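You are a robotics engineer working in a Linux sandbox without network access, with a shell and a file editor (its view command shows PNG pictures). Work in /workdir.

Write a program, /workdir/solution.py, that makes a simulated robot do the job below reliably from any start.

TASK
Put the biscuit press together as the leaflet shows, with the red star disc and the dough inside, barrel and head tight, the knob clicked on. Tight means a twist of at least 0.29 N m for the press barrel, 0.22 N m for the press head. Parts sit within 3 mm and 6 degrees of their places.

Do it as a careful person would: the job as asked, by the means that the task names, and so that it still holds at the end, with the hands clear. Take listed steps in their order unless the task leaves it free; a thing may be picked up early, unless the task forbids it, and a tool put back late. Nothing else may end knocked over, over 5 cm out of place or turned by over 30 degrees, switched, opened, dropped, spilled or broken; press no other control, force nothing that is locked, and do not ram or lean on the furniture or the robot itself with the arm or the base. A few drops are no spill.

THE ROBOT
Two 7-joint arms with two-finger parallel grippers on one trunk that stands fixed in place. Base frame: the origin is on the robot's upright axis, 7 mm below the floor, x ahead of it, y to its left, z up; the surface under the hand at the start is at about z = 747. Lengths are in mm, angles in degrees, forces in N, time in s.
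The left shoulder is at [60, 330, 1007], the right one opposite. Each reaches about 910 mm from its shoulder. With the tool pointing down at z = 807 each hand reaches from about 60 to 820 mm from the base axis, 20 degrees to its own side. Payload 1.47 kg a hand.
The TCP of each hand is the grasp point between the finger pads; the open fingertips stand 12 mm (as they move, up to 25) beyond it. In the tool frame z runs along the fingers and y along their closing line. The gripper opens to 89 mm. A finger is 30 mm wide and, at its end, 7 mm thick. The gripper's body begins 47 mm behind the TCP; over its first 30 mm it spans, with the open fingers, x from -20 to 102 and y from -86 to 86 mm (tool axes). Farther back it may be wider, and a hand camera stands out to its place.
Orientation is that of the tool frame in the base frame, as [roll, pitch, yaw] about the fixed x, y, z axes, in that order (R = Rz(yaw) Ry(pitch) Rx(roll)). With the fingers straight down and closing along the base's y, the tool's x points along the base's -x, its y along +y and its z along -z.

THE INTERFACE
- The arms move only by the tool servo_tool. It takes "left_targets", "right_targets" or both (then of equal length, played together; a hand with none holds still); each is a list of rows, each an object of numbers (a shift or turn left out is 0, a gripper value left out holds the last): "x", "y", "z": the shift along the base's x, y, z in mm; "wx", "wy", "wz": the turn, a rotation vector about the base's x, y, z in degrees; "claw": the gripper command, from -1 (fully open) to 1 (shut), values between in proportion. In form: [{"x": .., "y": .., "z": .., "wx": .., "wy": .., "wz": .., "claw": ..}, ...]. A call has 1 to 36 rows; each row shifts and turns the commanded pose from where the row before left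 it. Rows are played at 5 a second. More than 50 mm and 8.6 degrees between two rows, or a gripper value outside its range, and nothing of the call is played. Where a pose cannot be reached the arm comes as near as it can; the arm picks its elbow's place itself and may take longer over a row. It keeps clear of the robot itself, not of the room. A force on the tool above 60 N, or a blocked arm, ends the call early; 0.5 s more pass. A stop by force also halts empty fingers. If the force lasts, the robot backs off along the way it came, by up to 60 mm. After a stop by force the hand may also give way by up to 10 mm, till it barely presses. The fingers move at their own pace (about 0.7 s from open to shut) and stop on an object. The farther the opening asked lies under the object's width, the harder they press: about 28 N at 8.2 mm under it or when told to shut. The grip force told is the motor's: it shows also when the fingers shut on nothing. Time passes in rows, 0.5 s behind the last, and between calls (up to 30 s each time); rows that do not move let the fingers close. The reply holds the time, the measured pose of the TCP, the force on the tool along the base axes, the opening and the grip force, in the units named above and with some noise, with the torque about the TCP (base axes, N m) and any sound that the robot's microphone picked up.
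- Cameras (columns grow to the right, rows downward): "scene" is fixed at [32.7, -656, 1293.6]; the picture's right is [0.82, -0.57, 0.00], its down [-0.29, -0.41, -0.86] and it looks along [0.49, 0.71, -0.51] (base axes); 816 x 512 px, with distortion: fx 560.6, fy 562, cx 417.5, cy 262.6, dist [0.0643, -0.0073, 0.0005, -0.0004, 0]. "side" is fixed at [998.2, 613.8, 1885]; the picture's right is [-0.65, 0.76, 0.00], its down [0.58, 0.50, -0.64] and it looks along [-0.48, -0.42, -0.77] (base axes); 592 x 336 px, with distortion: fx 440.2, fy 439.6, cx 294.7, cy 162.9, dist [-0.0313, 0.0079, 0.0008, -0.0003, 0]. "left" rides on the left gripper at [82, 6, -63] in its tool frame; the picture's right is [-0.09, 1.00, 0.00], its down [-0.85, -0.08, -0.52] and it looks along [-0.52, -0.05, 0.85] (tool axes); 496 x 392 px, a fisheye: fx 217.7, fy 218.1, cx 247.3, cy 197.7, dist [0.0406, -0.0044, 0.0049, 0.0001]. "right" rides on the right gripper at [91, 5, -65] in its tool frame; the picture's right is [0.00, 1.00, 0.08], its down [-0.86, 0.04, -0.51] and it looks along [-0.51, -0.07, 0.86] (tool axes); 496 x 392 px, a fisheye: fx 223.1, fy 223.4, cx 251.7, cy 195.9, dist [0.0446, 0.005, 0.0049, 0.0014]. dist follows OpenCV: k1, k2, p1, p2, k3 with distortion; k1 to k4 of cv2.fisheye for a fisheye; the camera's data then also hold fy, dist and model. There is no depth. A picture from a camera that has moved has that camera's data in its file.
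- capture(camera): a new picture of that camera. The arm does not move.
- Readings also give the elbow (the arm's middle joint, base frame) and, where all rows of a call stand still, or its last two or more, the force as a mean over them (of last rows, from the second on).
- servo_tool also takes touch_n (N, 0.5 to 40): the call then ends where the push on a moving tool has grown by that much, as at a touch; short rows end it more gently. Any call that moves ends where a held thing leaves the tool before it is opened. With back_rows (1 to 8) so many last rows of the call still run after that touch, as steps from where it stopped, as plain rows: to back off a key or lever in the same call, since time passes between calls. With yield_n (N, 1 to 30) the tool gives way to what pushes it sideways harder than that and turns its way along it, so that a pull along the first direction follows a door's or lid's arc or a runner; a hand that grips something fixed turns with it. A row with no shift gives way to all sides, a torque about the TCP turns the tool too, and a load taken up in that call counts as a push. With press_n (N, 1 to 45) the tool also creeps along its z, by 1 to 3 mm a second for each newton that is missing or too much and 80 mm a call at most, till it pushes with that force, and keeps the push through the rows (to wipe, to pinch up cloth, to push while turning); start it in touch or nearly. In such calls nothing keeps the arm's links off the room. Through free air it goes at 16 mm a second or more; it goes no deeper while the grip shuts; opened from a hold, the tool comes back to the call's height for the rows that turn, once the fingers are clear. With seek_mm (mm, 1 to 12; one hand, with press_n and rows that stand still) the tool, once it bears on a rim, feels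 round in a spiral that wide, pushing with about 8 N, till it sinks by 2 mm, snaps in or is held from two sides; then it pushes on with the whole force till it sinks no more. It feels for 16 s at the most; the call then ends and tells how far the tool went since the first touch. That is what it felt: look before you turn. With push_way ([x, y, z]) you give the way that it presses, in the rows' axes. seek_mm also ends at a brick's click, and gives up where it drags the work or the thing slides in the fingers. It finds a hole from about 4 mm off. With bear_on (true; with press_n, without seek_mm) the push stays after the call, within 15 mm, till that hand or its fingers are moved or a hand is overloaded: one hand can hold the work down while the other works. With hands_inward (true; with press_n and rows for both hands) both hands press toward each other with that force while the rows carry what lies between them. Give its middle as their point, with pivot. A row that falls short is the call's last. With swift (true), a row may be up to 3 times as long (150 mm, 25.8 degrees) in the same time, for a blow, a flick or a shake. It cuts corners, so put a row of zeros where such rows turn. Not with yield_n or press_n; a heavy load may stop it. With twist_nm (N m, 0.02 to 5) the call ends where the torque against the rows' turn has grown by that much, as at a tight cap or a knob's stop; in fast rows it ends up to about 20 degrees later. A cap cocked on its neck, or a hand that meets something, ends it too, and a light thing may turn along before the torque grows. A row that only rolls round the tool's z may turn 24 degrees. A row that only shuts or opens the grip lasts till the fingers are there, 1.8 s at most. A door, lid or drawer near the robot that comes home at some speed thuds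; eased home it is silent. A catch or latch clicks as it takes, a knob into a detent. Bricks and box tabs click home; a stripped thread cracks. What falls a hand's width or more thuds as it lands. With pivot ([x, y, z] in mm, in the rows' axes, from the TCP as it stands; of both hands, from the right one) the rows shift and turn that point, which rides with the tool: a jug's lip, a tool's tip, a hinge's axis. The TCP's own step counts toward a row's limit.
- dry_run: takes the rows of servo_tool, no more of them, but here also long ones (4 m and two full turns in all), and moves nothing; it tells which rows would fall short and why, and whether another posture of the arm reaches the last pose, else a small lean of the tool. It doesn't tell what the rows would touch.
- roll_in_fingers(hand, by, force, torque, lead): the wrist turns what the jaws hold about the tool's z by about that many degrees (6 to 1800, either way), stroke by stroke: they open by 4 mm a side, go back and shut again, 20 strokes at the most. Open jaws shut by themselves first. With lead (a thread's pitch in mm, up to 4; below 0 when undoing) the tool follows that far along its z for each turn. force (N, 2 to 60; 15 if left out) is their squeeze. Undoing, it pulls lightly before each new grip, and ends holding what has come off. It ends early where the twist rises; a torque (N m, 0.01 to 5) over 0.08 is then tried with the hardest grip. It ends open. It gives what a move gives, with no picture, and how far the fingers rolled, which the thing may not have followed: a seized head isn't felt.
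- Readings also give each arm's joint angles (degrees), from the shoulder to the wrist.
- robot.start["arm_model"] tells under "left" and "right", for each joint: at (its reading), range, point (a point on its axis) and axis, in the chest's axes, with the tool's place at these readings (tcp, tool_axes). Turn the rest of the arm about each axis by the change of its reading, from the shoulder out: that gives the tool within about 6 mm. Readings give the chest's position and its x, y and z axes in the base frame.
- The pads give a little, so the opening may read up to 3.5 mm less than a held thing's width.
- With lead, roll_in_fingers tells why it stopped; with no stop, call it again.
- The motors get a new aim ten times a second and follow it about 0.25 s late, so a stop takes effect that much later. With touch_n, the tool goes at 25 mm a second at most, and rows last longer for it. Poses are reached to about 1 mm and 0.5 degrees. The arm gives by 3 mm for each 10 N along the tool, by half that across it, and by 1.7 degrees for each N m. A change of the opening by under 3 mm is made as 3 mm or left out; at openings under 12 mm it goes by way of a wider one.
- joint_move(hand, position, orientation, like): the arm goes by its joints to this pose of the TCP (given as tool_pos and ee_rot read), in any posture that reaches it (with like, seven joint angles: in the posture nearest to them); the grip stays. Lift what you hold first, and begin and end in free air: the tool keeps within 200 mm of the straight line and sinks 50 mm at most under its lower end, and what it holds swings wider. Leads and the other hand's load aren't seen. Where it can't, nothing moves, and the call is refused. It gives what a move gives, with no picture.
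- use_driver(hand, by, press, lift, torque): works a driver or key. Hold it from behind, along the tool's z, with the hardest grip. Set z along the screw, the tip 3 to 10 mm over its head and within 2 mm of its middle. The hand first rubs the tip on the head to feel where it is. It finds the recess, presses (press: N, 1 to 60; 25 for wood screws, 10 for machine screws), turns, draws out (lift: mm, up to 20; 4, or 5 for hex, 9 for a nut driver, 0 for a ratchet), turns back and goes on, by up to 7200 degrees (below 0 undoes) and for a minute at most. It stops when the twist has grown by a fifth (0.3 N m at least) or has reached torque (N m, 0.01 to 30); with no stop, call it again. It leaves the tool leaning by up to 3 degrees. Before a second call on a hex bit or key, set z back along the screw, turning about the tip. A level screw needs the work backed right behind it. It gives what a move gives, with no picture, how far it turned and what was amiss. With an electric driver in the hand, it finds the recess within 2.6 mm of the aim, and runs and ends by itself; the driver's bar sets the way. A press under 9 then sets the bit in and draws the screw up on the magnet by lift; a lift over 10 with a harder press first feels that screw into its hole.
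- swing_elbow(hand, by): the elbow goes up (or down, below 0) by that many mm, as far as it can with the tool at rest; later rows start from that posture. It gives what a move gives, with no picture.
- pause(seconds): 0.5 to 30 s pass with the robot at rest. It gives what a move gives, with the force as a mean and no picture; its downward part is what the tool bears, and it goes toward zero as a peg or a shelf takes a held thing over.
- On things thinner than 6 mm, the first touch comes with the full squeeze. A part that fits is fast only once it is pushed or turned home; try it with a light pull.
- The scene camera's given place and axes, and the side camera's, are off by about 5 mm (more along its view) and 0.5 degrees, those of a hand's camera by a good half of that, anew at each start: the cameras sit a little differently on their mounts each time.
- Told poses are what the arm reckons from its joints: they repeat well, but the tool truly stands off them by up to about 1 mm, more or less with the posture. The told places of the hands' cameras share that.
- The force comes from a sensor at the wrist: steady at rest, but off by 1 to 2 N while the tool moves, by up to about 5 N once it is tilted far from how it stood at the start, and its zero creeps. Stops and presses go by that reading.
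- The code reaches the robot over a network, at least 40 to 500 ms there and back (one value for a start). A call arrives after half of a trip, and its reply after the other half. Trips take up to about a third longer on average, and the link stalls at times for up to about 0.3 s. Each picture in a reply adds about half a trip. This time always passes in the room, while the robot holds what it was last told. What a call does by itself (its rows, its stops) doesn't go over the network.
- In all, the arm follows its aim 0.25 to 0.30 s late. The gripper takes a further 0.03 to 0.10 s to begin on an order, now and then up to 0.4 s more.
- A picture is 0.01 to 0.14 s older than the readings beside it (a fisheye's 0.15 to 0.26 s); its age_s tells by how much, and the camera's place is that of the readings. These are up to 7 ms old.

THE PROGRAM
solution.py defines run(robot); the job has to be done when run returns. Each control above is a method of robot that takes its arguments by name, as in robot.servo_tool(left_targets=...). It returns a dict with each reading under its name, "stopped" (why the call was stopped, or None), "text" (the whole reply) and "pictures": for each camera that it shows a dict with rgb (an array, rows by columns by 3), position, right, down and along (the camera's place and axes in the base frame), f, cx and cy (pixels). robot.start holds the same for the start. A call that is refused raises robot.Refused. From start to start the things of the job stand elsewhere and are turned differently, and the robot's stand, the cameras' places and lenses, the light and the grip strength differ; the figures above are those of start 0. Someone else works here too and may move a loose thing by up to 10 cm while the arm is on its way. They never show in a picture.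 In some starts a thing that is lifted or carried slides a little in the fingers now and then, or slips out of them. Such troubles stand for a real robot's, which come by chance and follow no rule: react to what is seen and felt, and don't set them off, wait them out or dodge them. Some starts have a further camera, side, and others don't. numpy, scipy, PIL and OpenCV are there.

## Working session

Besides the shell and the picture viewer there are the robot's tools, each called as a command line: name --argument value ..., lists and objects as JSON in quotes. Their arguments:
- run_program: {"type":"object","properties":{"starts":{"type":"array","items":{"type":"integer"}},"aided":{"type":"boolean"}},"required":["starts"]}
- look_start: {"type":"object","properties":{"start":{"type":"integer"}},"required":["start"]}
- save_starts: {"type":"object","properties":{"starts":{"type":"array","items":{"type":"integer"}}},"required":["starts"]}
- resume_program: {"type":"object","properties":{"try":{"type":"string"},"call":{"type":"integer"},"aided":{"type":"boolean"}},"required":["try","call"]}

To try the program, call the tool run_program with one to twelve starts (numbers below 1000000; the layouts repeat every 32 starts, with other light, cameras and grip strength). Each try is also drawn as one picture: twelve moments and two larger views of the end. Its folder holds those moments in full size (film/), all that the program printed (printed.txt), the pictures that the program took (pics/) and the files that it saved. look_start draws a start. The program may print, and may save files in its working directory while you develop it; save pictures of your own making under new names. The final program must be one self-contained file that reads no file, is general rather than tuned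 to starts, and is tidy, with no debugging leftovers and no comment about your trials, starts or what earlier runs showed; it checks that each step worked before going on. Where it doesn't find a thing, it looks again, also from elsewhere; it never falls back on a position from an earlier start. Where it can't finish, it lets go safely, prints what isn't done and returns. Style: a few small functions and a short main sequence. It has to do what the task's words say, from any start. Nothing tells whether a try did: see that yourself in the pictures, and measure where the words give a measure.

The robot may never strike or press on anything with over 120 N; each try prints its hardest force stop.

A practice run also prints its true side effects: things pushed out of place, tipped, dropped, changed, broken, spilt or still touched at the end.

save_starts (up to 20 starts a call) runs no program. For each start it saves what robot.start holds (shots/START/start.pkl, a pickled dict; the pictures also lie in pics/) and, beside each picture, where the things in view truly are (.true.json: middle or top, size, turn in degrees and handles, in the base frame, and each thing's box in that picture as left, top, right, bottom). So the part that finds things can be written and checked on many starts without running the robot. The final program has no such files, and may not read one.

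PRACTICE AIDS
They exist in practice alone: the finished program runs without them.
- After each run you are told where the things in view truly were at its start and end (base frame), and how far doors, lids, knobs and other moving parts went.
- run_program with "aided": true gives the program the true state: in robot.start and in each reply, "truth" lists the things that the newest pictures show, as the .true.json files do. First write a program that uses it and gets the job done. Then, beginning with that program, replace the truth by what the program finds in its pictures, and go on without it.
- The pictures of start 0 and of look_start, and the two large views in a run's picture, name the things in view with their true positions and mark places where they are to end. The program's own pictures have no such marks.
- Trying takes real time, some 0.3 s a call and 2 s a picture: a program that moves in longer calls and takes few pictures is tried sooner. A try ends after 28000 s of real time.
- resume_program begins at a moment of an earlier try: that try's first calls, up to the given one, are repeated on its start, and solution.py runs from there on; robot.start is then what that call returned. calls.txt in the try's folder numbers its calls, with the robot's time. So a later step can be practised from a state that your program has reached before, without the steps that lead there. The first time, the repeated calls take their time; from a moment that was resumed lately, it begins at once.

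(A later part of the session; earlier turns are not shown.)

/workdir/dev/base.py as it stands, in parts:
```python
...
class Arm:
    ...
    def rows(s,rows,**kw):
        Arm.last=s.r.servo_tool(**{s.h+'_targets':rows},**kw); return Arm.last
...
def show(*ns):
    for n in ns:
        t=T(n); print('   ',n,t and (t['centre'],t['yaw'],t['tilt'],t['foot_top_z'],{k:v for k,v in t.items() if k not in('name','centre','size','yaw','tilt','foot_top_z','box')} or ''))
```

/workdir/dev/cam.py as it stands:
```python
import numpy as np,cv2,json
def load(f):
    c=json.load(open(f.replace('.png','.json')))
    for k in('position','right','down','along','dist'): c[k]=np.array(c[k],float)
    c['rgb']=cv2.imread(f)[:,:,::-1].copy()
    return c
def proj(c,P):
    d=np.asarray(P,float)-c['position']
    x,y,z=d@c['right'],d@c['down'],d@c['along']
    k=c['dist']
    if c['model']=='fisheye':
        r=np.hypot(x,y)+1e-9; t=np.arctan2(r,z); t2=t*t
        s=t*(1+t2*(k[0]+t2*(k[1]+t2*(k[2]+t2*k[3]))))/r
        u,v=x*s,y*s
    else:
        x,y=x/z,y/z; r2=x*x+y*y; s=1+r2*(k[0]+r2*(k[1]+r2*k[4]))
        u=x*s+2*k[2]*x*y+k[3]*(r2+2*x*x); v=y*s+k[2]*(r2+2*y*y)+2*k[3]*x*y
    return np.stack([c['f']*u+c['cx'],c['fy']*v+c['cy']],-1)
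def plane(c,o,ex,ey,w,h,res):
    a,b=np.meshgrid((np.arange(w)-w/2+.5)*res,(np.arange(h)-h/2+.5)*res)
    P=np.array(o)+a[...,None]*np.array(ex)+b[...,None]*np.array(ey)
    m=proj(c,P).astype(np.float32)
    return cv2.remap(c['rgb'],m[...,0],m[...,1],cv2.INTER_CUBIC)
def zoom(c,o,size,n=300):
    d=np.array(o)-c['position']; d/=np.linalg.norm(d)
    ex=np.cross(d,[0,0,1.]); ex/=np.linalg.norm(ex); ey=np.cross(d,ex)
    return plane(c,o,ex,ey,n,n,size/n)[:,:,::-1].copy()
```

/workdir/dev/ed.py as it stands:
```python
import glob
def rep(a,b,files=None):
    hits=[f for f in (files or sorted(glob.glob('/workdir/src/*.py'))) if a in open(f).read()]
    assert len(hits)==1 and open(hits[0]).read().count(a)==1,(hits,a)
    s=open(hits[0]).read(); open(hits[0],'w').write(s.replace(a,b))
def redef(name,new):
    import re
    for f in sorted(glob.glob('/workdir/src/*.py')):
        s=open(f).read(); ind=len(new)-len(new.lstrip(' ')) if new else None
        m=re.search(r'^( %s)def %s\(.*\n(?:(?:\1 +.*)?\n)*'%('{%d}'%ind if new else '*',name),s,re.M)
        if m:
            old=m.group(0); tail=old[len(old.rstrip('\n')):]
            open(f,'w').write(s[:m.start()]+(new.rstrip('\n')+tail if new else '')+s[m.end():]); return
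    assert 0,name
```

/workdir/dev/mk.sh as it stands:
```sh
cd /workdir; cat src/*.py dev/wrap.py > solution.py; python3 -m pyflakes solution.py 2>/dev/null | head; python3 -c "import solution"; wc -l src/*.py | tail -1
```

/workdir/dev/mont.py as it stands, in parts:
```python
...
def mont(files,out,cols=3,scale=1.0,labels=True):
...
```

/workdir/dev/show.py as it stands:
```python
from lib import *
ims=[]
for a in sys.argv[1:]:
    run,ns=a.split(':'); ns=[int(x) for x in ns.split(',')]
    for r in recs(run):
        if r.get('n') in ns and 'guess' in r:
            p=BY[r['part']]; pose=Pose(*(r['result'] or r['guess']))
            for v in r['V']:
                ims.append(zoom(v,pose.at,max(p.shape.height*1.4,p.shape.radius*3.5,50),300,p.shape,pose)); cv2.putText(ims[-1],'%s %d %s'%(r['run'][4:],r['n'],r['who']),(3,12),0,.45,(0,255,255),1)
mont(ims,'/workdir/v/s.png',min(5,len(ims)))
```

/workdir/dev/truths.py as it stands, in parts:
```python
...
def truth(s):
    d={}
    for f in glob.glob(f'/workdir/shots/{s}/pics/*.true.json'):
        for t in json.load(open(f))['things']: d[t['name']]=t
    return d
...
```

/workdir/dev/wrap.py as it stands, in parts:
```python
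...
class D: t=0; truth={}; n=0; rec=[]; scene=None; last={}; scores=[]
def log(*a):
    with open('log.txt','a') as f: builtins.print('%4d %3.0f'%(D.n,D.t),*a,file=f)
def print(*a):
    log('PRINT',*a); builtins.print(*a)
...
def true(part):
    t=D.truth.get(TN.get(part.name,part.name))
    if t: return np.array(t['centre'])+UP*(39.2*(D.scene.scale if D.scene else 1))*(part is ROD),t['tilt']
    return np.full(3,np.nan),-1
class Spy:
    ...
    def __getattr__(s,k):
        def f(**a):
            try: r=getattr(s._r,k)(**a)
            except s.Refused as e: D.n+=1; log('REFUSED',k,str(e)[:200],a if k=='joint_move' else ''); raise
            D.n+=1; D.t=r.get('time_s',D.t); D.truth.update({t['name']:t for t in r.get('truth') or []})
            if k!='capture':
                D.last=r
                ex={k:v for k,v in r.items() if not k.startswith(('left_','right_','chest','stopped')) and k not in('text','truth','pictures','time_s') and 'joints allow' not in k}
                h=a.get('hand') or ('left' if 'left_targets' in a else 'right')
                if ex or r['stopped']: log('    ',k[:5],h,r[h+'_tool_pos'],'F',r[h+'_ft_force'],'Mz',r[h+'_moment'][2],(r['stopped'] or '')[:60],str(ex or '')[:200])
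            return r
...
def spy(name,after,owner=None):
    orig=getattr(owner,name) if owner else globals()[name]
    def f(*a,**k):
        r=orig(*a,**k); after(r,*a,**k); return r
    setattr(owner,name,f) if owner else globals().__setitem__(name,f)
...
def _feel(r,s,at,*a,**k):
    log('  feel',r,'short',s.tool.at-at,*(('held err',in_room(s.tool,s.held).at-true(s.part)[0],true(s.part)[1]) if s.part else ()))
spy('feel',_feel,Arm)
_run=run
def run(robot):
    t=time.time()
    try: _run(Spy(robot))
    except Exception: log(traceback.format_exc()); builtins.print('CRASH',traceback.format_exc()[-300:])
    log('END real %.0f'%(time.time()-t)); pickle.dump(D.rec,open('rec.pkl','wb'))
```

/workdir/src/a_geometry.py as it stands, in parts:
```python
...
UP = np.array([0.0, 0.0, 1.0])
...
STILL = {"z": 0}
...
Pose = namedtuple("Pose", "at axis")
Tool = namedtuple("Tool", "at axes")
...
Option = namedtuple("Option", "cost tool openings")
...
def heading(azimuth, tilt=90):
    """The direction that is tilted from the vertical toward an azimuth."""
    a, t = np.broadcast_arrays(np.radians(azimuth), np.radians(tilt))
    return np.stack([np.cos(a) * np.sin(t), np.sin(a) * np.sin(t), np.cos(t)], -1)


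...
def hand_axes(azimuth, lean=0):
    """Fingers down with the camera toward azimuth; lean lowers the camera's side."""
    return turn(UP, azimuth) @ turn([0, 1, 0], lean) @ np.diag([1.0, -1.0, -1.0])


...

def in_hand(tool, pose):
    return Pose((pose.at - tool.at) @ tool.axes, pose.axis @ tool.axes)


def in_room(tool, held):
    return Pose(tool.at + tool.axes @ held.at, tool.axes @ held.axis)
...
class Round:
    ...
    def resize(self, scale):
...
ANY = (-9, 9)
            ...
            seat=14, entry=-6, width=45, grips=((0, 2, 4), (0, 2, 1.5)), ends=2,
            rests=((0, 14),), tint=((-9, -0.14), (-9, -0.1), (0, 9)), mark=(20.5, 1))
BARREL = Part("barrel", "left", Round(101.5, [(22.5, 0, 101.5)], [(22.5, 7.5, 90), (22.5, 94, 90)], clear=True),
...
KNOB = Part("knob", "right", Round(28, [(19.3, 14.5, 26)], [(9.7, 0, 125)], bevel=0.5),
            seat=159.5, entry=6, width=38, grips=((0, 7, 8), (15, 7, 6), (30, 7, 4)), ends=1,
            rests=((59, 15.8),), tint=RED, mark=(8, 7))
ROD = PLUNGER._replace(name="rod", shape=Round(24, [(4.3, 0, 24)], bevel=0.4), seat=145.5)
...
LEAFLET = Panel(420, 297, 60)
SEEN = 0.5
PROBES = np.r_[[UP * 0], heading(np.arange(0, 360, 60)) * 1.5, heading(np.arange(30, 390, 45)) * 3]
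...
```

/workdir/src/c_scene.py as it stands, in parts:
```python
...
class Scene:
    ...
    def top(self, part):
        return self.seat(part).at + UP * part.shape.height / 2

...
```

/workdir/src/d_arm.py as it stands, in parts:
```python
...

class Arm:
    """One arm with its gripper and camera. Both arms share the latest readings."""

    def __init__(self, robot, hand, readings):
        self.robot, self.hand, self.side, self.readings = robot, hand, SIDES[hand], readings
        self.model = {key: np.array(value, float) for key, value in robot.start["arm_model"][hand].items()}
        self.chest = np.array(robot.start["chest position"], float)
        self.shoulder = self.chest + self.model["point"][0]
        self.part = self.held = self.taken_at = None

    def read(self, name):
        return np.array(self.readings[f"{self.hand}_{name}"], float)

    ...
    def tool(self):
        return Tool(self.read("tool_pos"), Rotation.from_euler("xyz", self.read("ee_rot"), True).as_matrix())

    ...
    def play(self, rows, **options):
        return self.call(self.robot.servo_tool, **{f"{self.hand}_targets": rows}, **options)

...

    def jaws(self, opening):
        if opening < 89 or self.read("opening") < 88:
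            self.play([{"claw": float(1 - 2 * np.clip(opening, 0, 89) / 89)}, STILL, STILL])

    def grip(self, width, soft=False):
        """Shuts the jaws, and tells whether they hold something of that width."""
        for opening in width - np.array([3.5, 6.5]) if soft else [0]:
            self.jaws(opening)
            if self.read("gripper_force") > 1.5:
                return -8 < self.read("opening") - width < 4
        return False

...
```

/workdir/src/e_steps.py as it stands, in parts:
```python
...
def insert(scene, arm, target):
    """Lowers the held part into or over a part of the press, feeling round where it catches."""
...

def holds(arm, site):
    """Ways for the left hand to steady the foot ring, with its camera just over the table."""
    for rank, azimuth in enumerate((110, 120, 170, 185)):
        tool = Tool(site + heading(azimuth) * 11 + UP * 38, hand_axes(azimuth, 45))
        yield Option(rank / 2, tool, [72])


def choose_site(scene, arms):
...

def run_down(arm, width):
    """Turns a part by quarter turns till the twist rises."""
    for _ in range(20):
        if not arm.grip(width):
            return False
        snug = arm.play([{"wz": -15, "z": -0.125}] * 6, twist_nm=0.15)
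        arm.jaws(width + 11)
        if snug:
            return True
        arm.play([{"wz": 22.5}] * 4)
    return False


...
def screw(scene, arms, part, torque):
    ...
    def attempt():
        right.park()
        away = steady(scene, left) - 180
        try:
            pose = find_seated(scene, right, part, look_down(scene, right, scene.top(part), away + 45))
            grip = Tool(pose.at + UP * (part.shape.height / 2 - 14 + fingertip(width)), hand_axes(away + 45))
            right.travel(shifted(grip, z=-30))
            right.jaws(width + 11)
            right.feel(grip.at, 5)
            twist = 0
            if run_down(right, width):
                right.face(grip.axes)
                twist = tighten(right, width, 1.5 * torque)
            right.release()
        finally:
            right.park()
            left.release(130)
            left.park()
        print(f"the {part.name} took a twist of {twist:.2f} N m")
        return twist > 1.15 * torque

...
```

```bash
cd /workdir && sed -n 34,75p runs/027_start12/log.txt | grep -v 'servo.*the force on' | cut -c1-200; echo; grep -B8 Traceback runs/027_start32/log.txt | cut -c1-200
```

```text
 136 240   see insert foot ring s 0.77 oc 0.73 d [ 0.6 -0.2 -0.1] err [ 0.7 -0.6 -0.6] tilt 0/0
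 139 244   see check_hold sealing ring s 0.84 oc 0.00 d [ 1.1  0.8 -0.1] err [ 0.2 -0.9 -0.1] tilt 4/0
 141 247   feel True short [ 0.7 -0.5 19.8] held err [-0.6 -2.1 -0.1] 0
 146 257   feel True short [ 0.7 -0.7  5. ]
 154 267   colour sealing ring oc 0.19 [-44. -33. -19.] err [-1.3 -0.6 -0.9] 0
 154 267   choose plan_grasp cost 0.7 [561.2 327.1 784.7] x [ 0.8 -0.1  0.6] z [ 0.6 -0.1 -0.8] [60.1 44.1] gaps [ 4.3 19.6 20.4]
 162 281   see pick barrel s 0.60 oc 0.00 d [-0.1 -0.4  1.3] err [ 0.2 -0.5 -0.8] tilt 89/90
 162 281   choose plan_grasp cost 0.4 [561.  326.9 785.6] x [ 0.8 -0.1  0.6] z [ 0.6 -0.1 -0.8] [60.1 44.1] gaps [ 5.2 19.9 21.4]
 168 289   see pick barrel s 0.55 oc 0.00 d [-0.2  0.3 -0. ] err [ 0.  -0.2 -0.8] tilt 89/90
 169 294   feel False short [ 0.9 -1.1  0.7]
 170 295   grip True 44.1 43.7 27.5
 171 297   choose insert cost 0.0 [512.  -11.6 843.1] x [ 0.2  0.6 -0.8] z [-0.2 -0.7 -0.6] [56.7] gaps [30. 30. 30.]
 179 311   see insert foot ring s 0.78 oc 0.19 d [ 1.5 -2.   0.5] err [ 0.2 -1.6  0.1] tilt 0/0
 182 315   see check_hold barrel s 0.51 oc 0.26 d [ 1.5 -0.4  0.9] err [-0.3 -1.7  0.2] tilt 0/1
 184 319   feel True short [ 0.1 -0.7 11.5] held err [ 0.3 -1.3  0.3] 0
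 195 334   see is_seated barrel s 0.78 oc 0.00 d [0.2 0.3 8.9] err [ 0.4 -0.3  1.6] tilt 0/0
 196 336   choose steady cost 0.1 [505.6 -15.  774.4] x [-0.2  0.7 -0.7] z [ 0.2 -0.7 -0.7] [72] gaps [11.1 30.  30. ]
 205 348   see steady foot ring s 0.54 oc 0.00 d [-0.8 -0.4 -1.1] err [-0.4 -0.7 -1.5] tilt 4/0
 208 357   feel False short [-0.6 -0.4  0.3]
 209 358   grip True 53.9 53.8 27.5
 217 369   see attempt barrel s 0.81 oc 0.00 d [-0.6 -0.7  7.8] err [-0.  -1.5  0.6] tilt 0/0
 220 375   feel True short [ 0.6 -0.3 23.3]
 221 376   grip False 44.1 0.0 22.4
 231 396 PRINT the barrel took a twist of 0.00 N m
 232 397   choose steady cost 0.1 [504.2 -16.1 774.4] x [-0.2  0.7 -0.7] z [ 0.2 -0.7 -0.7] [72] gaps [11.1 30.  30. ]
 241 410   see steady foot ring s 0.52 oc 0.00 d [-0.5  0.7 -1.5] err [-0.5 -0.8 -2. ] tilt 4/0
 244 418   feel False short [ 0.1 -0.7  0.2]
 245 420   grip True 53.9 53.8 27.8
 254 433   see attempt barrel s 0.83 oc 0.00 d [ 0.3 -0.3  8. ] err [ 0.8 -1.1  0.7] tilt 0/0
 257 440   feel True short [ 0.7 -0.6 24. ]
 258 442   grip False 44.1 0.0 23.4
 268 460 PRINT the barrel took a twist of 0.00 N m
 269 462   choose steady cost 0.1 [504.  -15.7 774.4] x [-0.2  0.7 -0.7] z [ 0.2 -0.7 -0.7] [72] gaps [11.1 30.  30. ]
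 278 474   see steady foot ring s 0.54 oc 0.00 d [-0.  -0.3 -1.2] err [ 0.8 -1.4 -1.7] tilt 4/0
 281 483   feel False short [-0.5  1.7  0.9]
 282 484   grip True 53.9 53.8 27.7
 293 500   see attempt barrel s 0.81 oc 0.00 d [0.3 0.4 8. ] err [ 0.1 -1.   0.7] tilt 0/0

 167 266   feel True short [-0.1 -0.3  4. ]
 175 275   colour sealing ring oc 0.31 [-41. -24. -31.] err [-0.1  0.1 -0.3] 0
 175 275   choose plan_grasp cost 0.2 [554.1 217.1 780.7] x [0.8 0.2 0.6] z [ 0.6  0.1 -0.8] [60.5 44.5] gaps [ 6.1 30.  30. ]
 183 285   see pick barrel s 0.93 oc 0.00 d [-1.  -0.5  0.3] err [-0.5 -1.4 -0.1] tilt 90/90
 183 285   choose plan_grasp cost 0.2 [553.1 216.6 780.9] x [0.7 0.2 0.6] z [ 0.6  0.1 -0.8] [60.5 44.5] gaps [ 6.3 30.  30. ]
 188 292   see pick barrel s 0.85 oc 0.00 d [-0.2 -0.3 -0.1] err [-0.7 -1.7 -0.1] tilt 90/90
 189 297   feel False short [ 0.5  0.1 -0.8]
 190 298   grip True 44.5 44.4 27.7
 191 300 Traceback (most recent call last):
```

```bash
cd /workdir && grep -E '^ (220|257|296) ' runs/027_start12/log.txt | cut -c1-200; sed -n 214,224p runs/027_start12/calls.txt | cut -c1-420; ls runs/027_start12/film
```

```text
 220 375      servo right [508.6, -26.8, 894.3] F [0.7, -0.7, 0.4] Mz -0.01 stopped in row 5 (right hand): the force on the tool changed 
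 220 375   feel True short [ 0.6 -0.3 23.3]
 257 440      servo right [508.5, -26.7, 895.1] F [0.8, -0.7, 0.3] Mz -0.02 stopped in row 5 (right hand): the force on the tool changed 
 257 440   feel True short [ 0.7 -0.6 24. ]
 296 507      servo right [509.0, -26.1, 893.5] F [0.7, -1.4, 0.3] Mz -0.02 stopped in row 6 (right hand): the force on the tool changed 
 296 507   feel True short [ 0.9 -0.1 22.4]
214 365.2 s capture
215 367.3 s servo_tool
216 368.7 s pause
217 368.9 s capture
218 371.3 s servo_tool
219 372.8 s servo_tool
220 374.6 s servo_tool
221 376.3 s servo_tool
222 377.9 s servo_tool
223 379.5 s servo_tool
224 381.7 s servo_tool
00_0s.png
01_25s.png
02_48s.png
03_66s.png
04_118s.png
05_150s.png
06_190s.png
07_239s.png
08_297s.png
09_348s.png
10_430s.png
11_527s.png
```

```bash
cd /workdir && ls runs/027_start12/pics | grep png | tail -8; cat > solution.py <<'E'
def run(robot):
    r=robot.servo_tool(right_targets=[{'z':-3}]*10,touch_n=5); print(r['text'][:1500])
    for c in('scene','left','right'): robot.capture(camera=c)
E
```

```text
274_left.png
278_left.png
288_right.png
292_right.png
314_left.png
317_left.png
329_right.png
333_right.png
```

resume_program --try "runs/027_start12" --call 219

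```text
start 12: the program ran to its end; ended at 376 s after 4 calls; force stops 0; side effects: press foot is still touched; picture: runs/028_start12/film.png
truly, at the start (base frame, mm): press foot ring middle [507.0, -23.0, 750.0], turned 30.0 degrees; star disc middle [381.0, 294.0, 767.0], turned -107.0 degrees; sealing ring middle [472.0, 253.0, 765.0], turned 129.0 degrees; dough log middle [584.0, 435.0, 763.0], turned 63.0 degrees; plunger middle [395.0, -222.0, 802.0], turned 28.0 degrees; stop collar middle [334.0, -210.0, 759.0], turned 89.0 degrees; press barrel middle [592.0, 322.0, 774.0], turned -97.0 degrees; press head middle [468.0, -416.0, 745.0], turned 63.0 degrees; plunger knob middle [345.0, -410.0, 750.0], turned -37.0 degrees; diamond disc middle [390.0, 237.0, 767.0], turned -83.0 degrees; disc stand middle [471.0, 307.0, 751.0], turned -83.0 degrees; flower disc middle [375.0, 355.0, 767.0], turned -83.0 degrees; plunger stand middle [432.0, -288.0, 749.0], turned -91.0 degrees; biscuit press leaflet middle [765.0, -132.0, 869.0], turned -82.0 degrees
truly, at the end (base frame, mm): press foot ring middle [508.0, -25.0, 750.0], turned 30.0 degrees; star disc middle [507.0, -26.0, 749.0], turned -123.0 degrees; sealing ring middle [507.0, -25.0, 753.0], turned 112.0 degrees; dough log middle [584.0, 435.0, 763.0], turned 63.0 degrees; plunger middle [395.0, -222.0, 802.0], turned 28.0 degrees; stop collar middle [334.0, -210.0, 759.0], turned 89.0 degrees; press barrel middle [508.0, -25.0, 811.0], turned 63.0 degrees; press head middle [468.0, -416.0, 745.0], turned 63.0 degrees; plunger knob middle [345.0, -410.0, 750.0], turned -37.0 degrees; diamond disc middle [390.0, 237.0, 767.0], turned -83.0 degrees; biscuit press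 leaflet middle [765.0, -132.0, 869.0], turned -82.0 degrees; plunger stand middle [432.0, -288.0, 749.0], turned -91.0 degrees; disc stand middle [471.0, 307.0, 751.0], turned -83.0 degrees; flower disc middle [375.0, 355.0, 767.0], turned -83.0 degrees
time_s: 374.6
left_tool_pos: [504.1, -15.1, 774.9]
left_ee_rot: [-180.0, 45.4, 110.0]
left_ft_force: [-1.4, 0.2, -0.2]
left_moment: [-0.06, -0.15, 0.12]
left_opening: 53.8
left_gripper_force: 27.6
left_joint angles: [38.8, 27.2, -5.4, 122.7, 108.9, 28.3, 43.5]
left_elbow: [203.9, 221.0, 1243.9]
right_tool_pos: [509.2, -26.4, 894.5]
right_ee_rot: [-179.5, -0.1, -25.3]
right_ft_force: [0.8, -0.6, 0.7]
right_moment: [-0.06, 0.02, -0.02]
right_opening: 55.0
right_gripper_force: 0.1
right_joint angles: [34.3, 17.5, -0.4, 107.0, 0.3, 55.1, 59.1]
right_elbow: [174.1, -252.0, 1271.1]
right joints allow a turn about the tool's z of: [120.0, -120.0]
chest position: [-0.0, 0.0, 1006.9]
chest axes: [[1.0, 0.0, 0.0], [0.0, 1.0, 0.0], [0.0, 0.0, 1.0]]
stopped in row 5 (right hand): the force on the tool changed by as much as was asked (hand on the other arm); the commanded pose now lies on the row's line, as far along as the tool got
```

```bash
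cd /workdir && ls runs/028_start12/pics | grep png; python3 - <<'E'
import sys,glob; sys.path.insert(0,'dev')
from cam import *; from mont import mont
f=lambda c:sorted(glob.glob('runs/028_start12/pics/*%s.png'%c))[-1]
mont([zoom(load(f('scene')),[508,0,900],420,700),cv2.resize(cv2.imread(f('left')),None,fx=1.5,fy=1.5)],'v/s.png',2)
E
```

```text
257_scene.png
258_left.png
259_right.png
```

View /workdir/v/s.png

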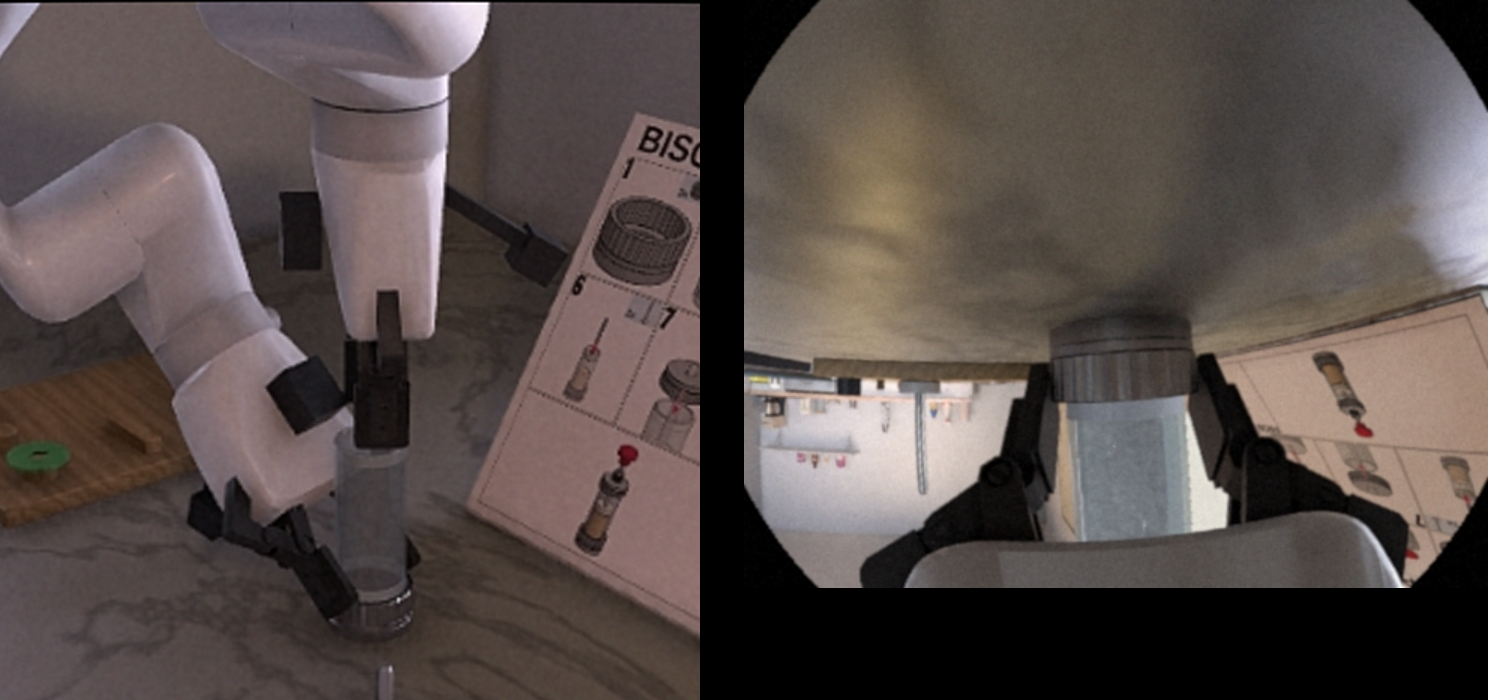

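```bash
cd /workdir
cd dev && python3 - <<'E'
from ed import *
redef('in_hand','''def in_hand(tool, pose):
    """A pose in the tool frame, with the end that is nearer the hand as its top."""
    axis = pose.axis @ tool.axes
    return Pose((pose.at - tool.at) @ tool.axes, axis * -np.sign(axis[2]))
''')
rep('(-9, -0.1), (0, 9)), mark=(20.5','(-9, -0.1), ANY), mark=(20.5')
rep('SEEN = 0.5','SEEN = 0.35')
rep('''        self.part = self.held''','''        self.lens = (robot.start["pictures"][hand]["position"] - self.tool.at) @ self.tool.axes
        self.part = self.held''')
redef('holds','''def holds(arm, site):
    """Ways for the left hand to steady the foot ring, with its camera just over the table."""
    for rank, azimuth in enumerate((110, 120, 100, 170, 185)):
        axes = hand_axes(azimuth, 45)
        height = max(35.5, 17 - axes[2] @ arm.lens)
        yield Option(rank / 2, Tool(site + heading(azimuth) * (50 - height) + UP * height, axes), [72])
''')
redef('run_down','''def run_down(arm, width):
    """Turns a part till the twist rises, in strokes short enough to miss the other hand."""
    for _ in range(32):
        if not arm.grip(width):
            return False
        snug = arm.play([{"wz": -9, "z": -0.075}] * 6, twist_nm=0.14)
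        arm.play([claw(width + 11)] + [{"wz": 18}] * 3 * (not snug))
        if snug:
            return True
    return False
''')
redef('jaws','''    def jaws(self, opening):
        if opening < 89 or self.read("opening") < 88:
            self.play([claw(opening), STILL])
''')
rep('''class Arm:''','''def claw(opening):
    return {"claw": float(1 - 2 * np.clip(opening, 0, 89) / 89)}


class Arm:''')
s=open('/workdir/src/e_steps.py').read().replace('away + 45','away + 27'); open('/workdir/src/e_steps.py','w').write(s)
rep('''_run=run
''','''def _play(r,s,rows,**k):
    who=sys._getframe(2).f_code.co_name
    y=lambda n:(D.truth.get(n) or {}).get('yaw',0)
    if who=='tighten' or (who=='run_down' and r): log('  turn',who,'M',(s.read('moment')*100),'F',s.read('ft_force'),'z %.1f'%s.tool.at[2],'yaws',y('press foot ring'),(y('press barrel')-y('press foot ring'))%360,(y('press head')-y('press barrel'))%360)
    if who=='click': log('  tap',rows[0],rows[-2],true(KNOB)[0]-true(ROD)[0],true(ROD),D.last['left_tool_pos'],s.read('ft_force'))
spy('play',_play,Arm)
_run=run
''',['/workdir/dev/wrap.py'])
rep('''                if ex or r['stopped']: log('    ',k[:5],h,r[h+'_tool_pos'],'F',r[h+'_ft_force'],'Mz',r[h+'_moment'][2],(r['stopped'] or '')[:60],str(ex or '')[:200])''',
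'''                st=(r['stopped'] or '').replace('the force on the tool changed by as much as was asked','TOUCH').split('; the commanded')[0].replace('stopped in ','')
                D.st=st.split('TOUCH')[-1]
                if ex or (st and 'TOUCH' not in st): log('    ',k[:5],h,r[h+'_tool_pos'],'F',r[h+'_ft_force'],st[:160],str(ex or '')[:200])''',['/workdir/dev/wrap.py'])
rep("log('  feel',r,","log('  feel',r,D.st,",['/workdir/dev/wrap.py'])
rep("builtins.print('CRASH',traceback.format_exc()[-300:])","builtins.print('CRASH',traceback.format_exc().splitlines()[-1])",['/workdir/dev/wrap.py'])
rep("log(traceback.format_exc());","log(' | '.join(l.strip() for l in traceback.format_exc().splitlines() if 'File' in l or not l.startswith(' '))[-400:]);",['/workdir/dev/wrap.py'])
E
sh mk.sh
```

```text
 1113 total
```

run_program --starts '[12,32,35,48]' --aided true

```text
start 12: the program ran to its end; ended at 710 s after 428 calls; force stops 0; side effects: none; picture: runs/029_start12/film.png
truly, at the start (base frame, mm): press foot ring middle [507.0, -23.0, 750.0], turned 30.0 degrees; star disc middle [381.0, 294.0, 767.0], turned -107.0 degrees; sealing ring middle [472.0, 253.0, 765.0], turned 129.0 degrees; dough log middle [584.0, 435.0, 763.0], turned 63.0 degrees; plunger middle [395.0, -222.0, 802.0], turned 28.0 degrees; stop collar middle [334.0, -210.0, 759.0], turned 89.0 degrees; press barrel middle [592.0, 322.0, 774.0], turned -97.0 degrees; press head middle [468.0, -416.0, 745.0], turned 63.0 degrees; plunger knob middle [345.0, -410.0, 750.0], turned -37.0 degrees; diamond disc middle [390.0, 237.0, 767.0], turned -83.0 degrees; disc stand middle [471.0, 307.0, 751.0], turned -83.0 degrees; flower disc middle [375.0, 355.0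, 767.0], turned -83.0 degrees; plunger stand middle [432.0, -288.0, 749.0], turned -91.0 degrees; biscuit press leaflet middle [765.0, -132.0, 869.0], turned -82.0 degrees
truly, at the end (base frame, mm): press foot ring middle [519.0, -15.0, 750.0], turned 28.0 degrees; star disc middle [519.0, -15.0, 749.0], turned -123.0 degrees; sealing ring middle [518.0, -16.0, 753.0], turned 112.0 degrees; dough log middle [520.0, -15.0, 777.0], turned 89.0 degrees; plunger middle [519.0, -15.0, 853.0], turned -1.0 degrees; stop collar middle [334.0, -210.0, 759.0], turned 89.0 degrees; press barrel middle [519.0, -15.0, 804.0], turned -89.0 degrees; press head middle [468.0, -416.0, 745.0], turned 63.0 degrees; plunger knob middle [345.0, -410.0, 750.0], turned -37.0 degrees; biscuit press leaflet middle [765.0, -132.0, 869.0], turned -82.0 degrees; plunger stand middle [432.0, -288.0, 749.0], turned -91.0 degrees; flower disc middle [375.0, 355.0, 767.0], turned -83.0 degrees; diamond disc middle [390.0, 237.0, 767.0], turned -83.0 degrees; disc stand middle [471.0, 307.0, 751.0], turned -83.0 degrees
the barrel took a twist of 0.45 N m
fitting the plunger: it was not where it had been; trying again
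fitting the plunger: it was not where it had been; trying again
fitting the plunger: there was no room to take it; trying again
fitting the plunger: there was no room to take it; trying again
fitting the plunger: there was no room to take it; trying again
CRASH <run_path>.Unfinished: fitting the plunger failed 6 times

start 32: the program ran to its end; ended at 435 s after 293 calls; force stops 0; side effects: press barrel is still touched; picture: runs/029_start32/film.png
truly, at the start (base frame, mm): press foot ring middle [552.0, 162.0, 760.0], turned 147.0 degrees; star disc middle [404.0, 450.0, 777.0], turned 91.0 degrees; sealing ring middle [473.0, 385.0, 776.0], turned 90.0 degrees; dough log middle [297.0, 336.0, 764.0], turned 128.0 degrees; plunger middle [422.0, -217.0, 813.0], turned 36.0 degrees; stop collar middle [537.0, -320.0, 770.0], turned -61.0 degrees; press barrel middle [585.0, 225.0, 769.0], turned -77.0 degrees; press head middle [454.0, -103.0, 755.0], turned -13.0 degrees; plunger knob middle [362.0, -323.0, 761.0], turned 165.0 degrees; diamond disc middle [391.0, 392.0, 777.0], turned -105.0 degrees; disc stand middle [492.0, 427.0, 761.0], turned -105.0 degrees; flower disc middle [423.0, 508.0, 777.0], turned -105.0 degrees; plunger stand middle [436.0, -228.0, 759.0], turned -106.0 degrees; biscuit press leaflet middle [753.0, -5.0, 879.0], turned -91.0 degrees
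truly, at the end (base frame, mm): press foot ring middle [424.0, 0.0, 760.0], turned 132.0 degrees; star disc middle [425.0, -1.0, 760.0], turned 109.0 degrees; sealing ring middle [425.0, 0.0, 763.0], turned 105.0 degrees; dough log middle [297.0, 336.0, 764.0], turned 128.0 degrees; plunger middle [422.0, -217.0, 813.0], turned 36.0 degrees; stop collar middle [537.0, -320.0, 770.0], turned -61.0 degrees; press barrel middle [518.0, -409.0, 919.0], turned -33.0 degrees; press head middle [454.0, -103.0, 755.0], turned -13.0 degrees; plunger knob middle [362.0, -323.0, 761.0], turned 165.0 degrees; plunger stand middle [436.0, -228.0, 759.0], turned -106.0 degrees
fitting the barrel: the foot ring was not where it had been; trying again
fitting the barrel: the foot ring was not where it had been; trying again
fitting the barrel: the foot ring was not where it had been; trying again
fitting the barrel: the foot ring was not where it had been; trying again
fitting the barrel: the foot ring was not where it had been; trying again
fitting the barrel: the foot ring was not where it had been; trying again
CRASH <run_path>.Unfinished: fitting the barrel failed 6 times

start 35: the program ran to its end; ended at 771 s after 462 calls; force stops 0; side effects: none; picture: runs/029_start35/film.png
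truly, at the start (base frame, mm): press foot ring middle [677.0, 10.0, 747.0], turned 2.0 degrees; star disc middle [517.0, 354.0, 764.0], turned -124.0 degrees; sealing ring middle [571.0, 278.0, 763.0], turned -111.0 degrees; dough log middle [572.0, 372.0, 775.0], turned 15.0 degrees; plunger middle [792.0, -180.0, 746.0], turned 73.0 degrees; stop collar middle [433.0, -298.0, 741.0], turned -68.0 degrees; press barrel middle [719.0, 429.0, 756.0], turned -41.0 degrees; press head middle [578.0, -294.0, 742.0], turned -42.0 degrees; plunger knob middle [512.0, -170.0, 762.0], turned -100.0 degrees; diamond disc middle [491.0, 299.0, 764.0], turned -111.0 degrees; plunger stand middle [576.0, -158.0, 746.0], turned -91.0 degrees; flower disc middle [534.0, 409.0, 764.0], turned -111.0 degrees; disc stand middle [594.0, 322.0, 749.0], turned -111.0 degrees
truly, at the end (base frame, mm): press foot ring middle [531.0, 3.0, 747.0], turned 33.0 degrees; star disc middle [531.0, 3.0, 747.0], turned -93.0 degrees; sealing ring middle [531.0, 4.0, 750.0], turned -97.0 degrees; dough log middle [531.0, 4.0, 773.0], turned 45.0 degrees; plunger middle [792.0, -180.0, 746.0], turned 73.0 degrees; stop collar middle [433.0, -298.0, 741.0], turned -68.0 degrees; press barrel middle [531.0, 3.0, 800.0], turned 135.0 degrees; press head middle [578.0, -294.0, 742.0], turned -42.0 degrees; plunger knob middle [512.0, -170.0, 762.0], turned -100.0 degrees; plunger stand middle [576.0, -158.0, 746.0], turned -91.0 degrees; biscuit press leaflet middle [885.0, 30.0, 867.0], turned -95.0 degrees; diamond disc middle [491.0, 299.0, 764.0], turned -111.0 degrees; flower disc middle [534.0, 409.0, 764.0], turned -111.0 degrees; disc stand middle [594.0, 322.0, 749.0], turned -111.0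 degrees
fitting the foot ring: it was not where it had been; trying again
fitting the barrel: it was not where it had been; trying again
the barrel took a twist of 0.46 N m
fitting the plunger: there was no room to take it; trying again
fitting the plunger: there was no room to take it; trying again
fitting the plunger: there was no room to take it; trying again
fitting the plunger: there was no room to take it; trying again
fitting the plunger: there was no room to take it; trying again
fitting the plunger: there was no room to take it; trying again
CRASH <run_path>.Unfinished: fitting the plunger failed 6 times

start 48: the program ran to its end; ended at 335 s after 189 calls; force stops 0; side effects: none; picture: runs/029_start48/film.png
truly, at the start (base frame, mm): press foot ring middle [661.0, -105.0, 760.0], turned 41.0 degrees; star disc middle [511.0, 109.0, 778.0], turned -70.0 degrees; sealing ring middle [606.0, 98.0, 776.0], turned 116.0 degrees; dough log middle [676.0, 322.0, 773.0], turned -48.0 degrees; plunger middle [414.0, -403.0, 814.0], turned 84.0 degrees; stop collar middle [522.0, -302.0, 755.0], turned 90.0 degrees; press barrel middle [734.0, 221.0, 779.0], turned 68.0 degrees; press head middle [679.0, -357.0, 766.0], turned -165.0 degrees; plunger knob middle [523.0, -416.0, 776.0], turned 4.0 degrees; plunger stand middle [542.0, -424.0, 759.0], turned -102.0 degrees; diamond disc middle [535.0, 58.0, 778.0], turned -67.0 degrees; flower disc middle [492.0, 161.0, 778.0], turned -67.0 degrees; disc stand middle [592.0, 142.0, 762.0], turned -67.0 degrees
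truly, at the end (base frame, mm): press foot ring middle [443.0, -20.0, 775.0], turned -36.0 degrees; star disc middle [511.0, 109.0, 778.0], turned -70.0 degrees; sealing ring middle [606.0, 98.0, 776.0], turned 116.0 degrees; dough log middle [676.0, 322.0, 773.0], turned -48.0 degrees; plunger middle [414.0, -403.0, 814.0], turned 84.0 degrees; stop collar middle [522.0, -302.0, 755.0], turned 90.0 degrees; press barrel middle [734.0, 221.0, 779.0], turned 68.0 degrees; press head middle [679.0, -357.0, 766.0], turned -165.0 degrees; plunger knob middle [523.0, -416.0, 776.0], turned 4.0 degrees; flower disc middle [492.0, 160.0, 778.0], turned -67.0 degrees; diamond disc middle [535.0, 58.0, 778.0], turned -67.0 degrees; disc stand middle [592.0, 142.0, 762.0], turned -67.0 degrees
fitting the foot ring: it slipped from the fingers; trying again
fitting the foot ring: it was not where it had been; trying again
fitting the foot ring: the fingers did not get round it; trying again
fitting the foot ring: the fingers did not get round it; trying again
fitting the foot ring: the fingers did not get round it; trying again
fitting the foot ring: the fingers did not get round it; trying again
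CRASH <run_path>.Unfinished: fitting the foot ring failed 6 times
```

```bash
cd /workdir; sed -n 11,45p runs/029_start48/log.txt | cut -c1-220; echo; grep -A8 'grip True 44.5 44.4' runs/029_start32/log.txt | tail -9| cut -c1-200; echo; sed -n '/see steady/,$p' runs/029_start12/log.txt | cut -c1-170 | head -48
```

```text
  57  90   choose is_workable cost 2.2 [498.9 -49.3 782. ] x [-0.4  0.6 -0.7] z [ 0.4 -0.6 -0.7] [72] gaps [ 9.7 15.3 23.9]
  57  90   choose plan_grasp cost 0.1 [ 661.4 -105.4  774.8] x [ 0.8 -0.6 -0.1] z [-0.  0. -1.] [70.5 54.5] gaps [ 6.5 30.  30. ]
  65 133   see pick foot ring s 0.88 oc 0.00 d [ 0.5 -0.8  2.2] err [ 0.2 -0.7  0.6] tilt 0/0
  65 133   choose plan_grasp cost -0.2 [ 661.2 -105.7  777. ] x [ 0.7 -0.7  0. ] z [ 0.  0. -1.] [70.5 54.5] gaps [ 9.5 30.  30. ]
  71 141   see pick foot ring s 0.88 oc 0.00 d [ 0.4 -1.1  1.5] err [ 0.6 -1.8  2.2] tilt 0/0
  72 146   feel False  short [-0.1 -0.1 -0.3]
  73 147   grip True 54.5 55.9 28.1
  75 152      servo right [580.0, -124.5, 1032.2] F [-0.2, -0.1, -0.3] row 6 (right hand): the held thing left the tool {'heard': 'thud, thud'}
  75 152 PRINT fitting the foot ring: it slipped from the fingers; trying again
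  76 154   choose plan_grasp cost -0.2 [ 661.2 -105.7  777. ] x [ 0.7 -0.7  0. ] z [ 0.  0. -1.] [70.5 54.5] gaps [ 9.5 30.  30. ]
  82 161   UNSEEN pick foot ring s 0.02 oc 0.00 d [0. 0. 0.] err [218.2 -85.7 -14.4] tilt 0/90
  85 167      servo right [699.8, -65.0, 962.1] F [0.2, 0.3, -0.2]  {'right hand out of reach, approached as far as the arm can': 'row 4 (row 4: the arm is stretched; short by 8.0 mm and 0.0 degrees)'}
  90 173   SEARCH foot ring 2 0.42 [488.8 161.1 760.5] [ 45.8 181.1 -14.5] tilt 11/90
 117 214   SEARCH foot ring 10 0.45 [493.8 159.7 762.1] [ 50.8 179.7 -12.9] tilt 11/90
 117 214 PRINT fitting the foot ring: it was not where it had been; trying again
 117 214   choose plan_grasp cost 5.8 [491.8 164.  787. ] x [ 0.4 -0.9  0.2] z [ 0.1 -0.2 -1. ] [70.5 54.5] gaps [ 1.7  2.2 17. ]
 120 222      servo right [477.1, 176.7, 999.4] F [-0.1, 0.1, -0.1]  {'right hand out of reach, approached as far as the arm can': 'row 3 (row 3: the arm is stretched; short by 39.0 mm and 0.0 degrees)'}
 125 227   see pick foot ring s 0.57 oc 0.81 d [-1.6  0.3  1.9] err [ 49.2 180.  -11.1] tilt 0/90
 125 227   choose plan_grasp cost 2.8 [492.2 160.  789.3] x [ 0.7 -0.7  0. ] z [ 0.  0. -1.] [70.5 54.5] gaps [ 4.6  6.8 12. ]
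 131 236   see pick foot ring s 0.42 oc 0.21 d [-1.6  1.1 -0.8] err [ 47.6 181.1 -11.8] tilt 0/90
 132 241   feel False  short [ 0.2  0.1 -0.8]
 133 242   grip False 54.5 44.5 27.8
 135 245 PRINT fitting the foot ring: the fingers did not get round it; trying again
 136 247   choose plan_grasp cost 4.5 [492.2 160.  789.3] x [-0. -1.  0.] z [ 0.  0. -1.] [70.5 54.5] gaps [1.6 6.8 9.9]
 139 253      servo right [525.8, 167.8, 991.8] F [-0.1, 0.2, 0.2]  {'right hand out of reach, approached as far as the arm can': 'row 3 (row 3: the arm is stretched; short by 33.0 mm and 0.0 degrees)'}
 144 258   see pick foot ring s 0.56 oc 0.76 d [-0.5  0.1  0.3] err [ 48.7 180.2 -10.8] tilt 0/90
 144 258   choose plan_grasp cost 4.1 [491.7 160.2 789.6] x [-0. -1.  0.] z [ 0.  0. -1.] [70.5 54.5] gaps [2.1 7.1 9.8]
 149 265   see pick foot ring s 0.45 oc 0.42 d [-0.1  1.5 -0.6] err [ 48.6 181.7 -11.4] tilt 0/90
 150 270   feel False  short [-0.   0.5 -0.5]
 151 272   grip False 54.5 44.5 27.6
 153 276 PRINT fitting the foot ring: the fingers did not get round it; trying again
 154 277   choose plan_grasp cost 6.1 [491.7 160.2 789.6] x [ 0.7 -0.7  0. ] z [ 0.  0. -1.] [70.5 54.5] gaps [0.8 4.8 7.1]
 157 283      servo right [491.1, 198.5, 992.0] F [-0.2, -0.2, 0.3]  {'right hand out of reach, approached as far as the arm can': 'row 3 (row 3: the arm is stretched; short by 31.0 mm and 0.0 degrees)'}
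 162 289   see pick foot ring s 0.52 oc 0.71 d [-0.1 -0.1  0.3] err [ 48.6 180.1 -10.5] tilt 0/90
 162 289   choose plan_grasp cost 6.2 [491.6 160.1 789.9] x [ 0.7 -0.7  0. ] z [ 0.  0. -1.] [70.5 54.5] gaps [0.6 4.9 7.4]

 190 299   grip True 44.5 44.4 28.2
 191 300   choose insert cost 0.0 [427.2  10.8 856.5] x [ 0.2  0.6 -0.8] z [-0.2 -0.7 -0.6] [57.4] gaps [30. 30. 30.]
 199 311   UNSEEN insert foot ring s 0.00 oc 0.04 d [0. 0. 0.] err [0.5 0.  0.7] tilt 0/0
 199 311   SEARCH press 2 0.51 [ 500.3 -362.1  792.3] [nan nan nan] tilt 14/-1
 199 311 PRINT fitting the barrel: the foot ring was not where it had been; trying again
 199 311   choose insert cost 0.0 [ 503.  -351.3  856.5] x [ 0.2  0.6 -0.8] z [-0.2 -0.7 -0.6] [57.4] gaps [30. 30. 30.]
 205 319      servo left [503.1, -369.0, 948.5] F [0.2, 0.2, 0.8]  {'left hand out of reach, approached as far as the arm can': 'row 4 (row 4: the arm is stretched; short by 14.0 mm and 0.0 degrees)'}
 207 320   UNSEEN insert foot ring s 0.00 oc 0.00 d [0. 0. 0.] err [  76.3 -362.1    0.7] tilt 0/0
 207 320   SEARCH press 2 0.62 [ 321.2 -516.8  764.3] [nan nan nan] tilt 24/-1

 202 338   see steady foot ring s 0.55 oc 0.00 d [-0.2  0.1 -2. ] err [ 0.6 -0.9 -1.5] tilt 4/0
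 205 346   feel False  short [-0.7 -0.3  0.5]
 206 348   grip True 53.9 53.8 28.0
 214 360   see attempt barrel s 0.66 oc 0.13 d [-0.7  1.3  6.6] err [-0.   0.4  0.3] tilt 0/0
 217 367   feel False  short [ 0.3 -0.1  0.4]
 267 458      servo right [510.7, -24.6, 861.9] F [0.8, 0.3, 0.1] row 2 (right hand): the torque grew by the amount asked 
 267 458   turn run_down M [-2. -8. -9.] F [0.8 0.3 0.1] z 861.9 yaws 30.0 249.0 144.0
 270 461   turn tighten M [-6. -3.  1.] F [-0.2  0.5  0. ] z 861.9 yaws 30.0 249.0 144.0
 271 463   grip True 44.1 44.1 27.5
 272 464   turn tighten M [-5.  2. 22.] F [-0.3  0.3 -0.1] z 862.0 yaws 29.0 248.0 146.0
 273 466   turn tighten M [ -7. -13.  26.] F [-0.6  0.3  0.1] z 862.0 yaws 29.0 246.0 148.0
 274 467   turn tighten M [-11.  -8.  35.] F [-0.5  0.5  0.4] z 862.0 yaws 29.0 245.0 149.0
 275 469   turn tighten M [-5. 16. 39.] F [-0.1  0.5  0.3] z 862.0 yaws 29.0 244.0 150.0
 276 470   turn tighten M [-16. -20.  46.] F [-0.2  0.6 -0.4] z 862.1 yaws 29.0 243.0 151.0
 286 489 PRINT the barrel took a twist of 0.45 N m
 287 490   choose plan_grasp cost -0.2 [584.3 431.5 794.1] x [0.1 1.  0.1] z [ 0.   0.1 -1. ] [50.3 34.3] gaps [15.5 30.  30. ]
 295 501   see pick dough s 0.68 oc 0.00 d [ 0.3 -0.6  0.7] err [ 0.8 -2.1 -0.8] tilt 0/0
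 295 501   choose plan_grasp cost -0.3 [584.8 432.9 794.8] x [0.7 0.7 0. ] z [ 0.  0. -1.] [50.3 34.3] gaps [17.9 30.  30. ]
 302 511   see pick dough s 0.60 oc 0.00 d [0.3 1.3 1.9] err [ 1.1 -0.8  1.2] tilt 2/0
 303 515   feel False  short [ 0.3 -0.5 -0.2]
 304 517   grip True 34.3 31.6 2.0
 305 519   choose insert cost 0.0 [511.4 -24.8 912.7] x [0.3 1.  0. ] z [ 0.  0. -1.] [44.6] gaps [30. 30. 30.]
 313 530   see insert barrel s 0.84 oc 0.00 d [ 1.1 -0.9  2.8] err [ 1.1 -0.6  3.5] tilt 0/0
 316 533   see check_hold dough s 0.75 oc 0.05 d [ 0.6 -6.8 -4.6] err [-0.6 -7.1 -4.7] tilt 5/0
 319 538   feel True  short [  0.1  -0.2 102.7] held err [ -2.9 -10.5  -4.4] 12
 321 544   feel True  short [ 0.  -0.1 70.8] held err [ -3.4 -10.4  -4.3] 9
 331 557   colour dough oc 0.16 [ 2.  4. 13.] err [-5.9 -9.6 -0. ] 0
 335 565   choose plan_grasp cost -0.3 [ 395.6 -222.   858.9] x [ 1.  -0.3 -0. ] z [-0.  0. -1.] [24.4  8.4] gaps [30. 30. 30.]
 343 576   see pick plunger s 0.90 oc 0.00 d [-0.5 -0.5  0.2] err [-0.4 -0.3  0.9] tilt 0/0
 343 576   choose plan_grasp cost -0.3 [ 394.6 -222.3  859.1] x [ 0.7 -0.7  0. ] z [ 0.  0. -1.] [24.4  8.4] gaps [30. 30. 30.]
 350 586   see pick plunger s 0.75 oc 0.00 d [-0.5  0.7 -1.6] err [-0.8  0.3 -0.7] tilt 0/0
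 351 591   feel False  short [0.4 0.  0.2]
 352 592   grip True 8.4 8.6 28.0
 353 594   choose insert cost 0.0 [512.5 -25.7 961. ] x [ 0.3 -1.  -0. ] z [-0.  0. -1.] [21.6] gaps [30. 30. 30.]
 361 606   see insert barrel s 0.45 oc 0.42 d [ 4.3 12.8 -1.9] err [-0.6  2.3 -1.2] tilt 4/0
 364 609   see check_hold plunger s 0.79 oc 0.00 d [-0.1 -0.4  1.1] err [ 0.  -0.3  2.3] tilt 0/0
 366 616   feel True  short [0.4 0.6 4.2] held err [0.4 0.2 0.4] 0
 375 628   UNSEEN is_seated plunger s 0.11 oc 0.00 d [0. 0. 0.] err [-2.6  2.3  0.2] tilt 0/0
 375 628   choose plan_grasp cost -0.3 [516.4 -12.7 909.4] x [ 0.7 -0.7  0. ] z [ 0.  0. -1.] [24.4  8.4] gaps [29.9 30.  30. ]
 383 639   UNSEEN pick plunger s 0.09 oc 0.00 d [0. 0. 0.] err [-2.6  2.3  0.2] tilt 0/0
 391 650   SEARCH plunger 2 0.74 [ 655.8 -131.9  768.6] [ 136.8 -116.9  -84.4] tilt 97/0
 391 650 PRINT fitting the plunger: it was not where it had been; trying again
 391 650   choose plan_grasp cost 12.2 [ 649.4 -119.8  787.3] x [-0.1 -0.8  0.6] z [ 0.3 -0.6 -0.8] [15.4  8.4] gaps [ 0.1 18.1 25.3]
 395 660      servo right [647.7, -17.2, 1011.9] F [-1.2, 0.5, 0.4]  {'right hand out of reach, approached as far as the arm can': 'row 2 (row 2: the arm is stretched; sh
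 400 665   UNSEEN pick plunger s -0.02 oc 0.02 d [0. 0. 0.] err [ 136.8 -116.9  -84.4] tilt 97/0
 403 670      servo right [670.4, -65.4, 1031.6] F [-0.4, 0.5, -0.1]  {'right hand out of reach, approached as far as the arm can': 'row 3 (row 3: the arm is stretched; s
 408 675   SEARCH plunger 2 0.52 [ 685.1 -269.2  766.5] [ 166.1 -254.2  -86.5] tilt 97/0
 408 675 PRINT fitting the plunger: it was not where it had been; trying again
```

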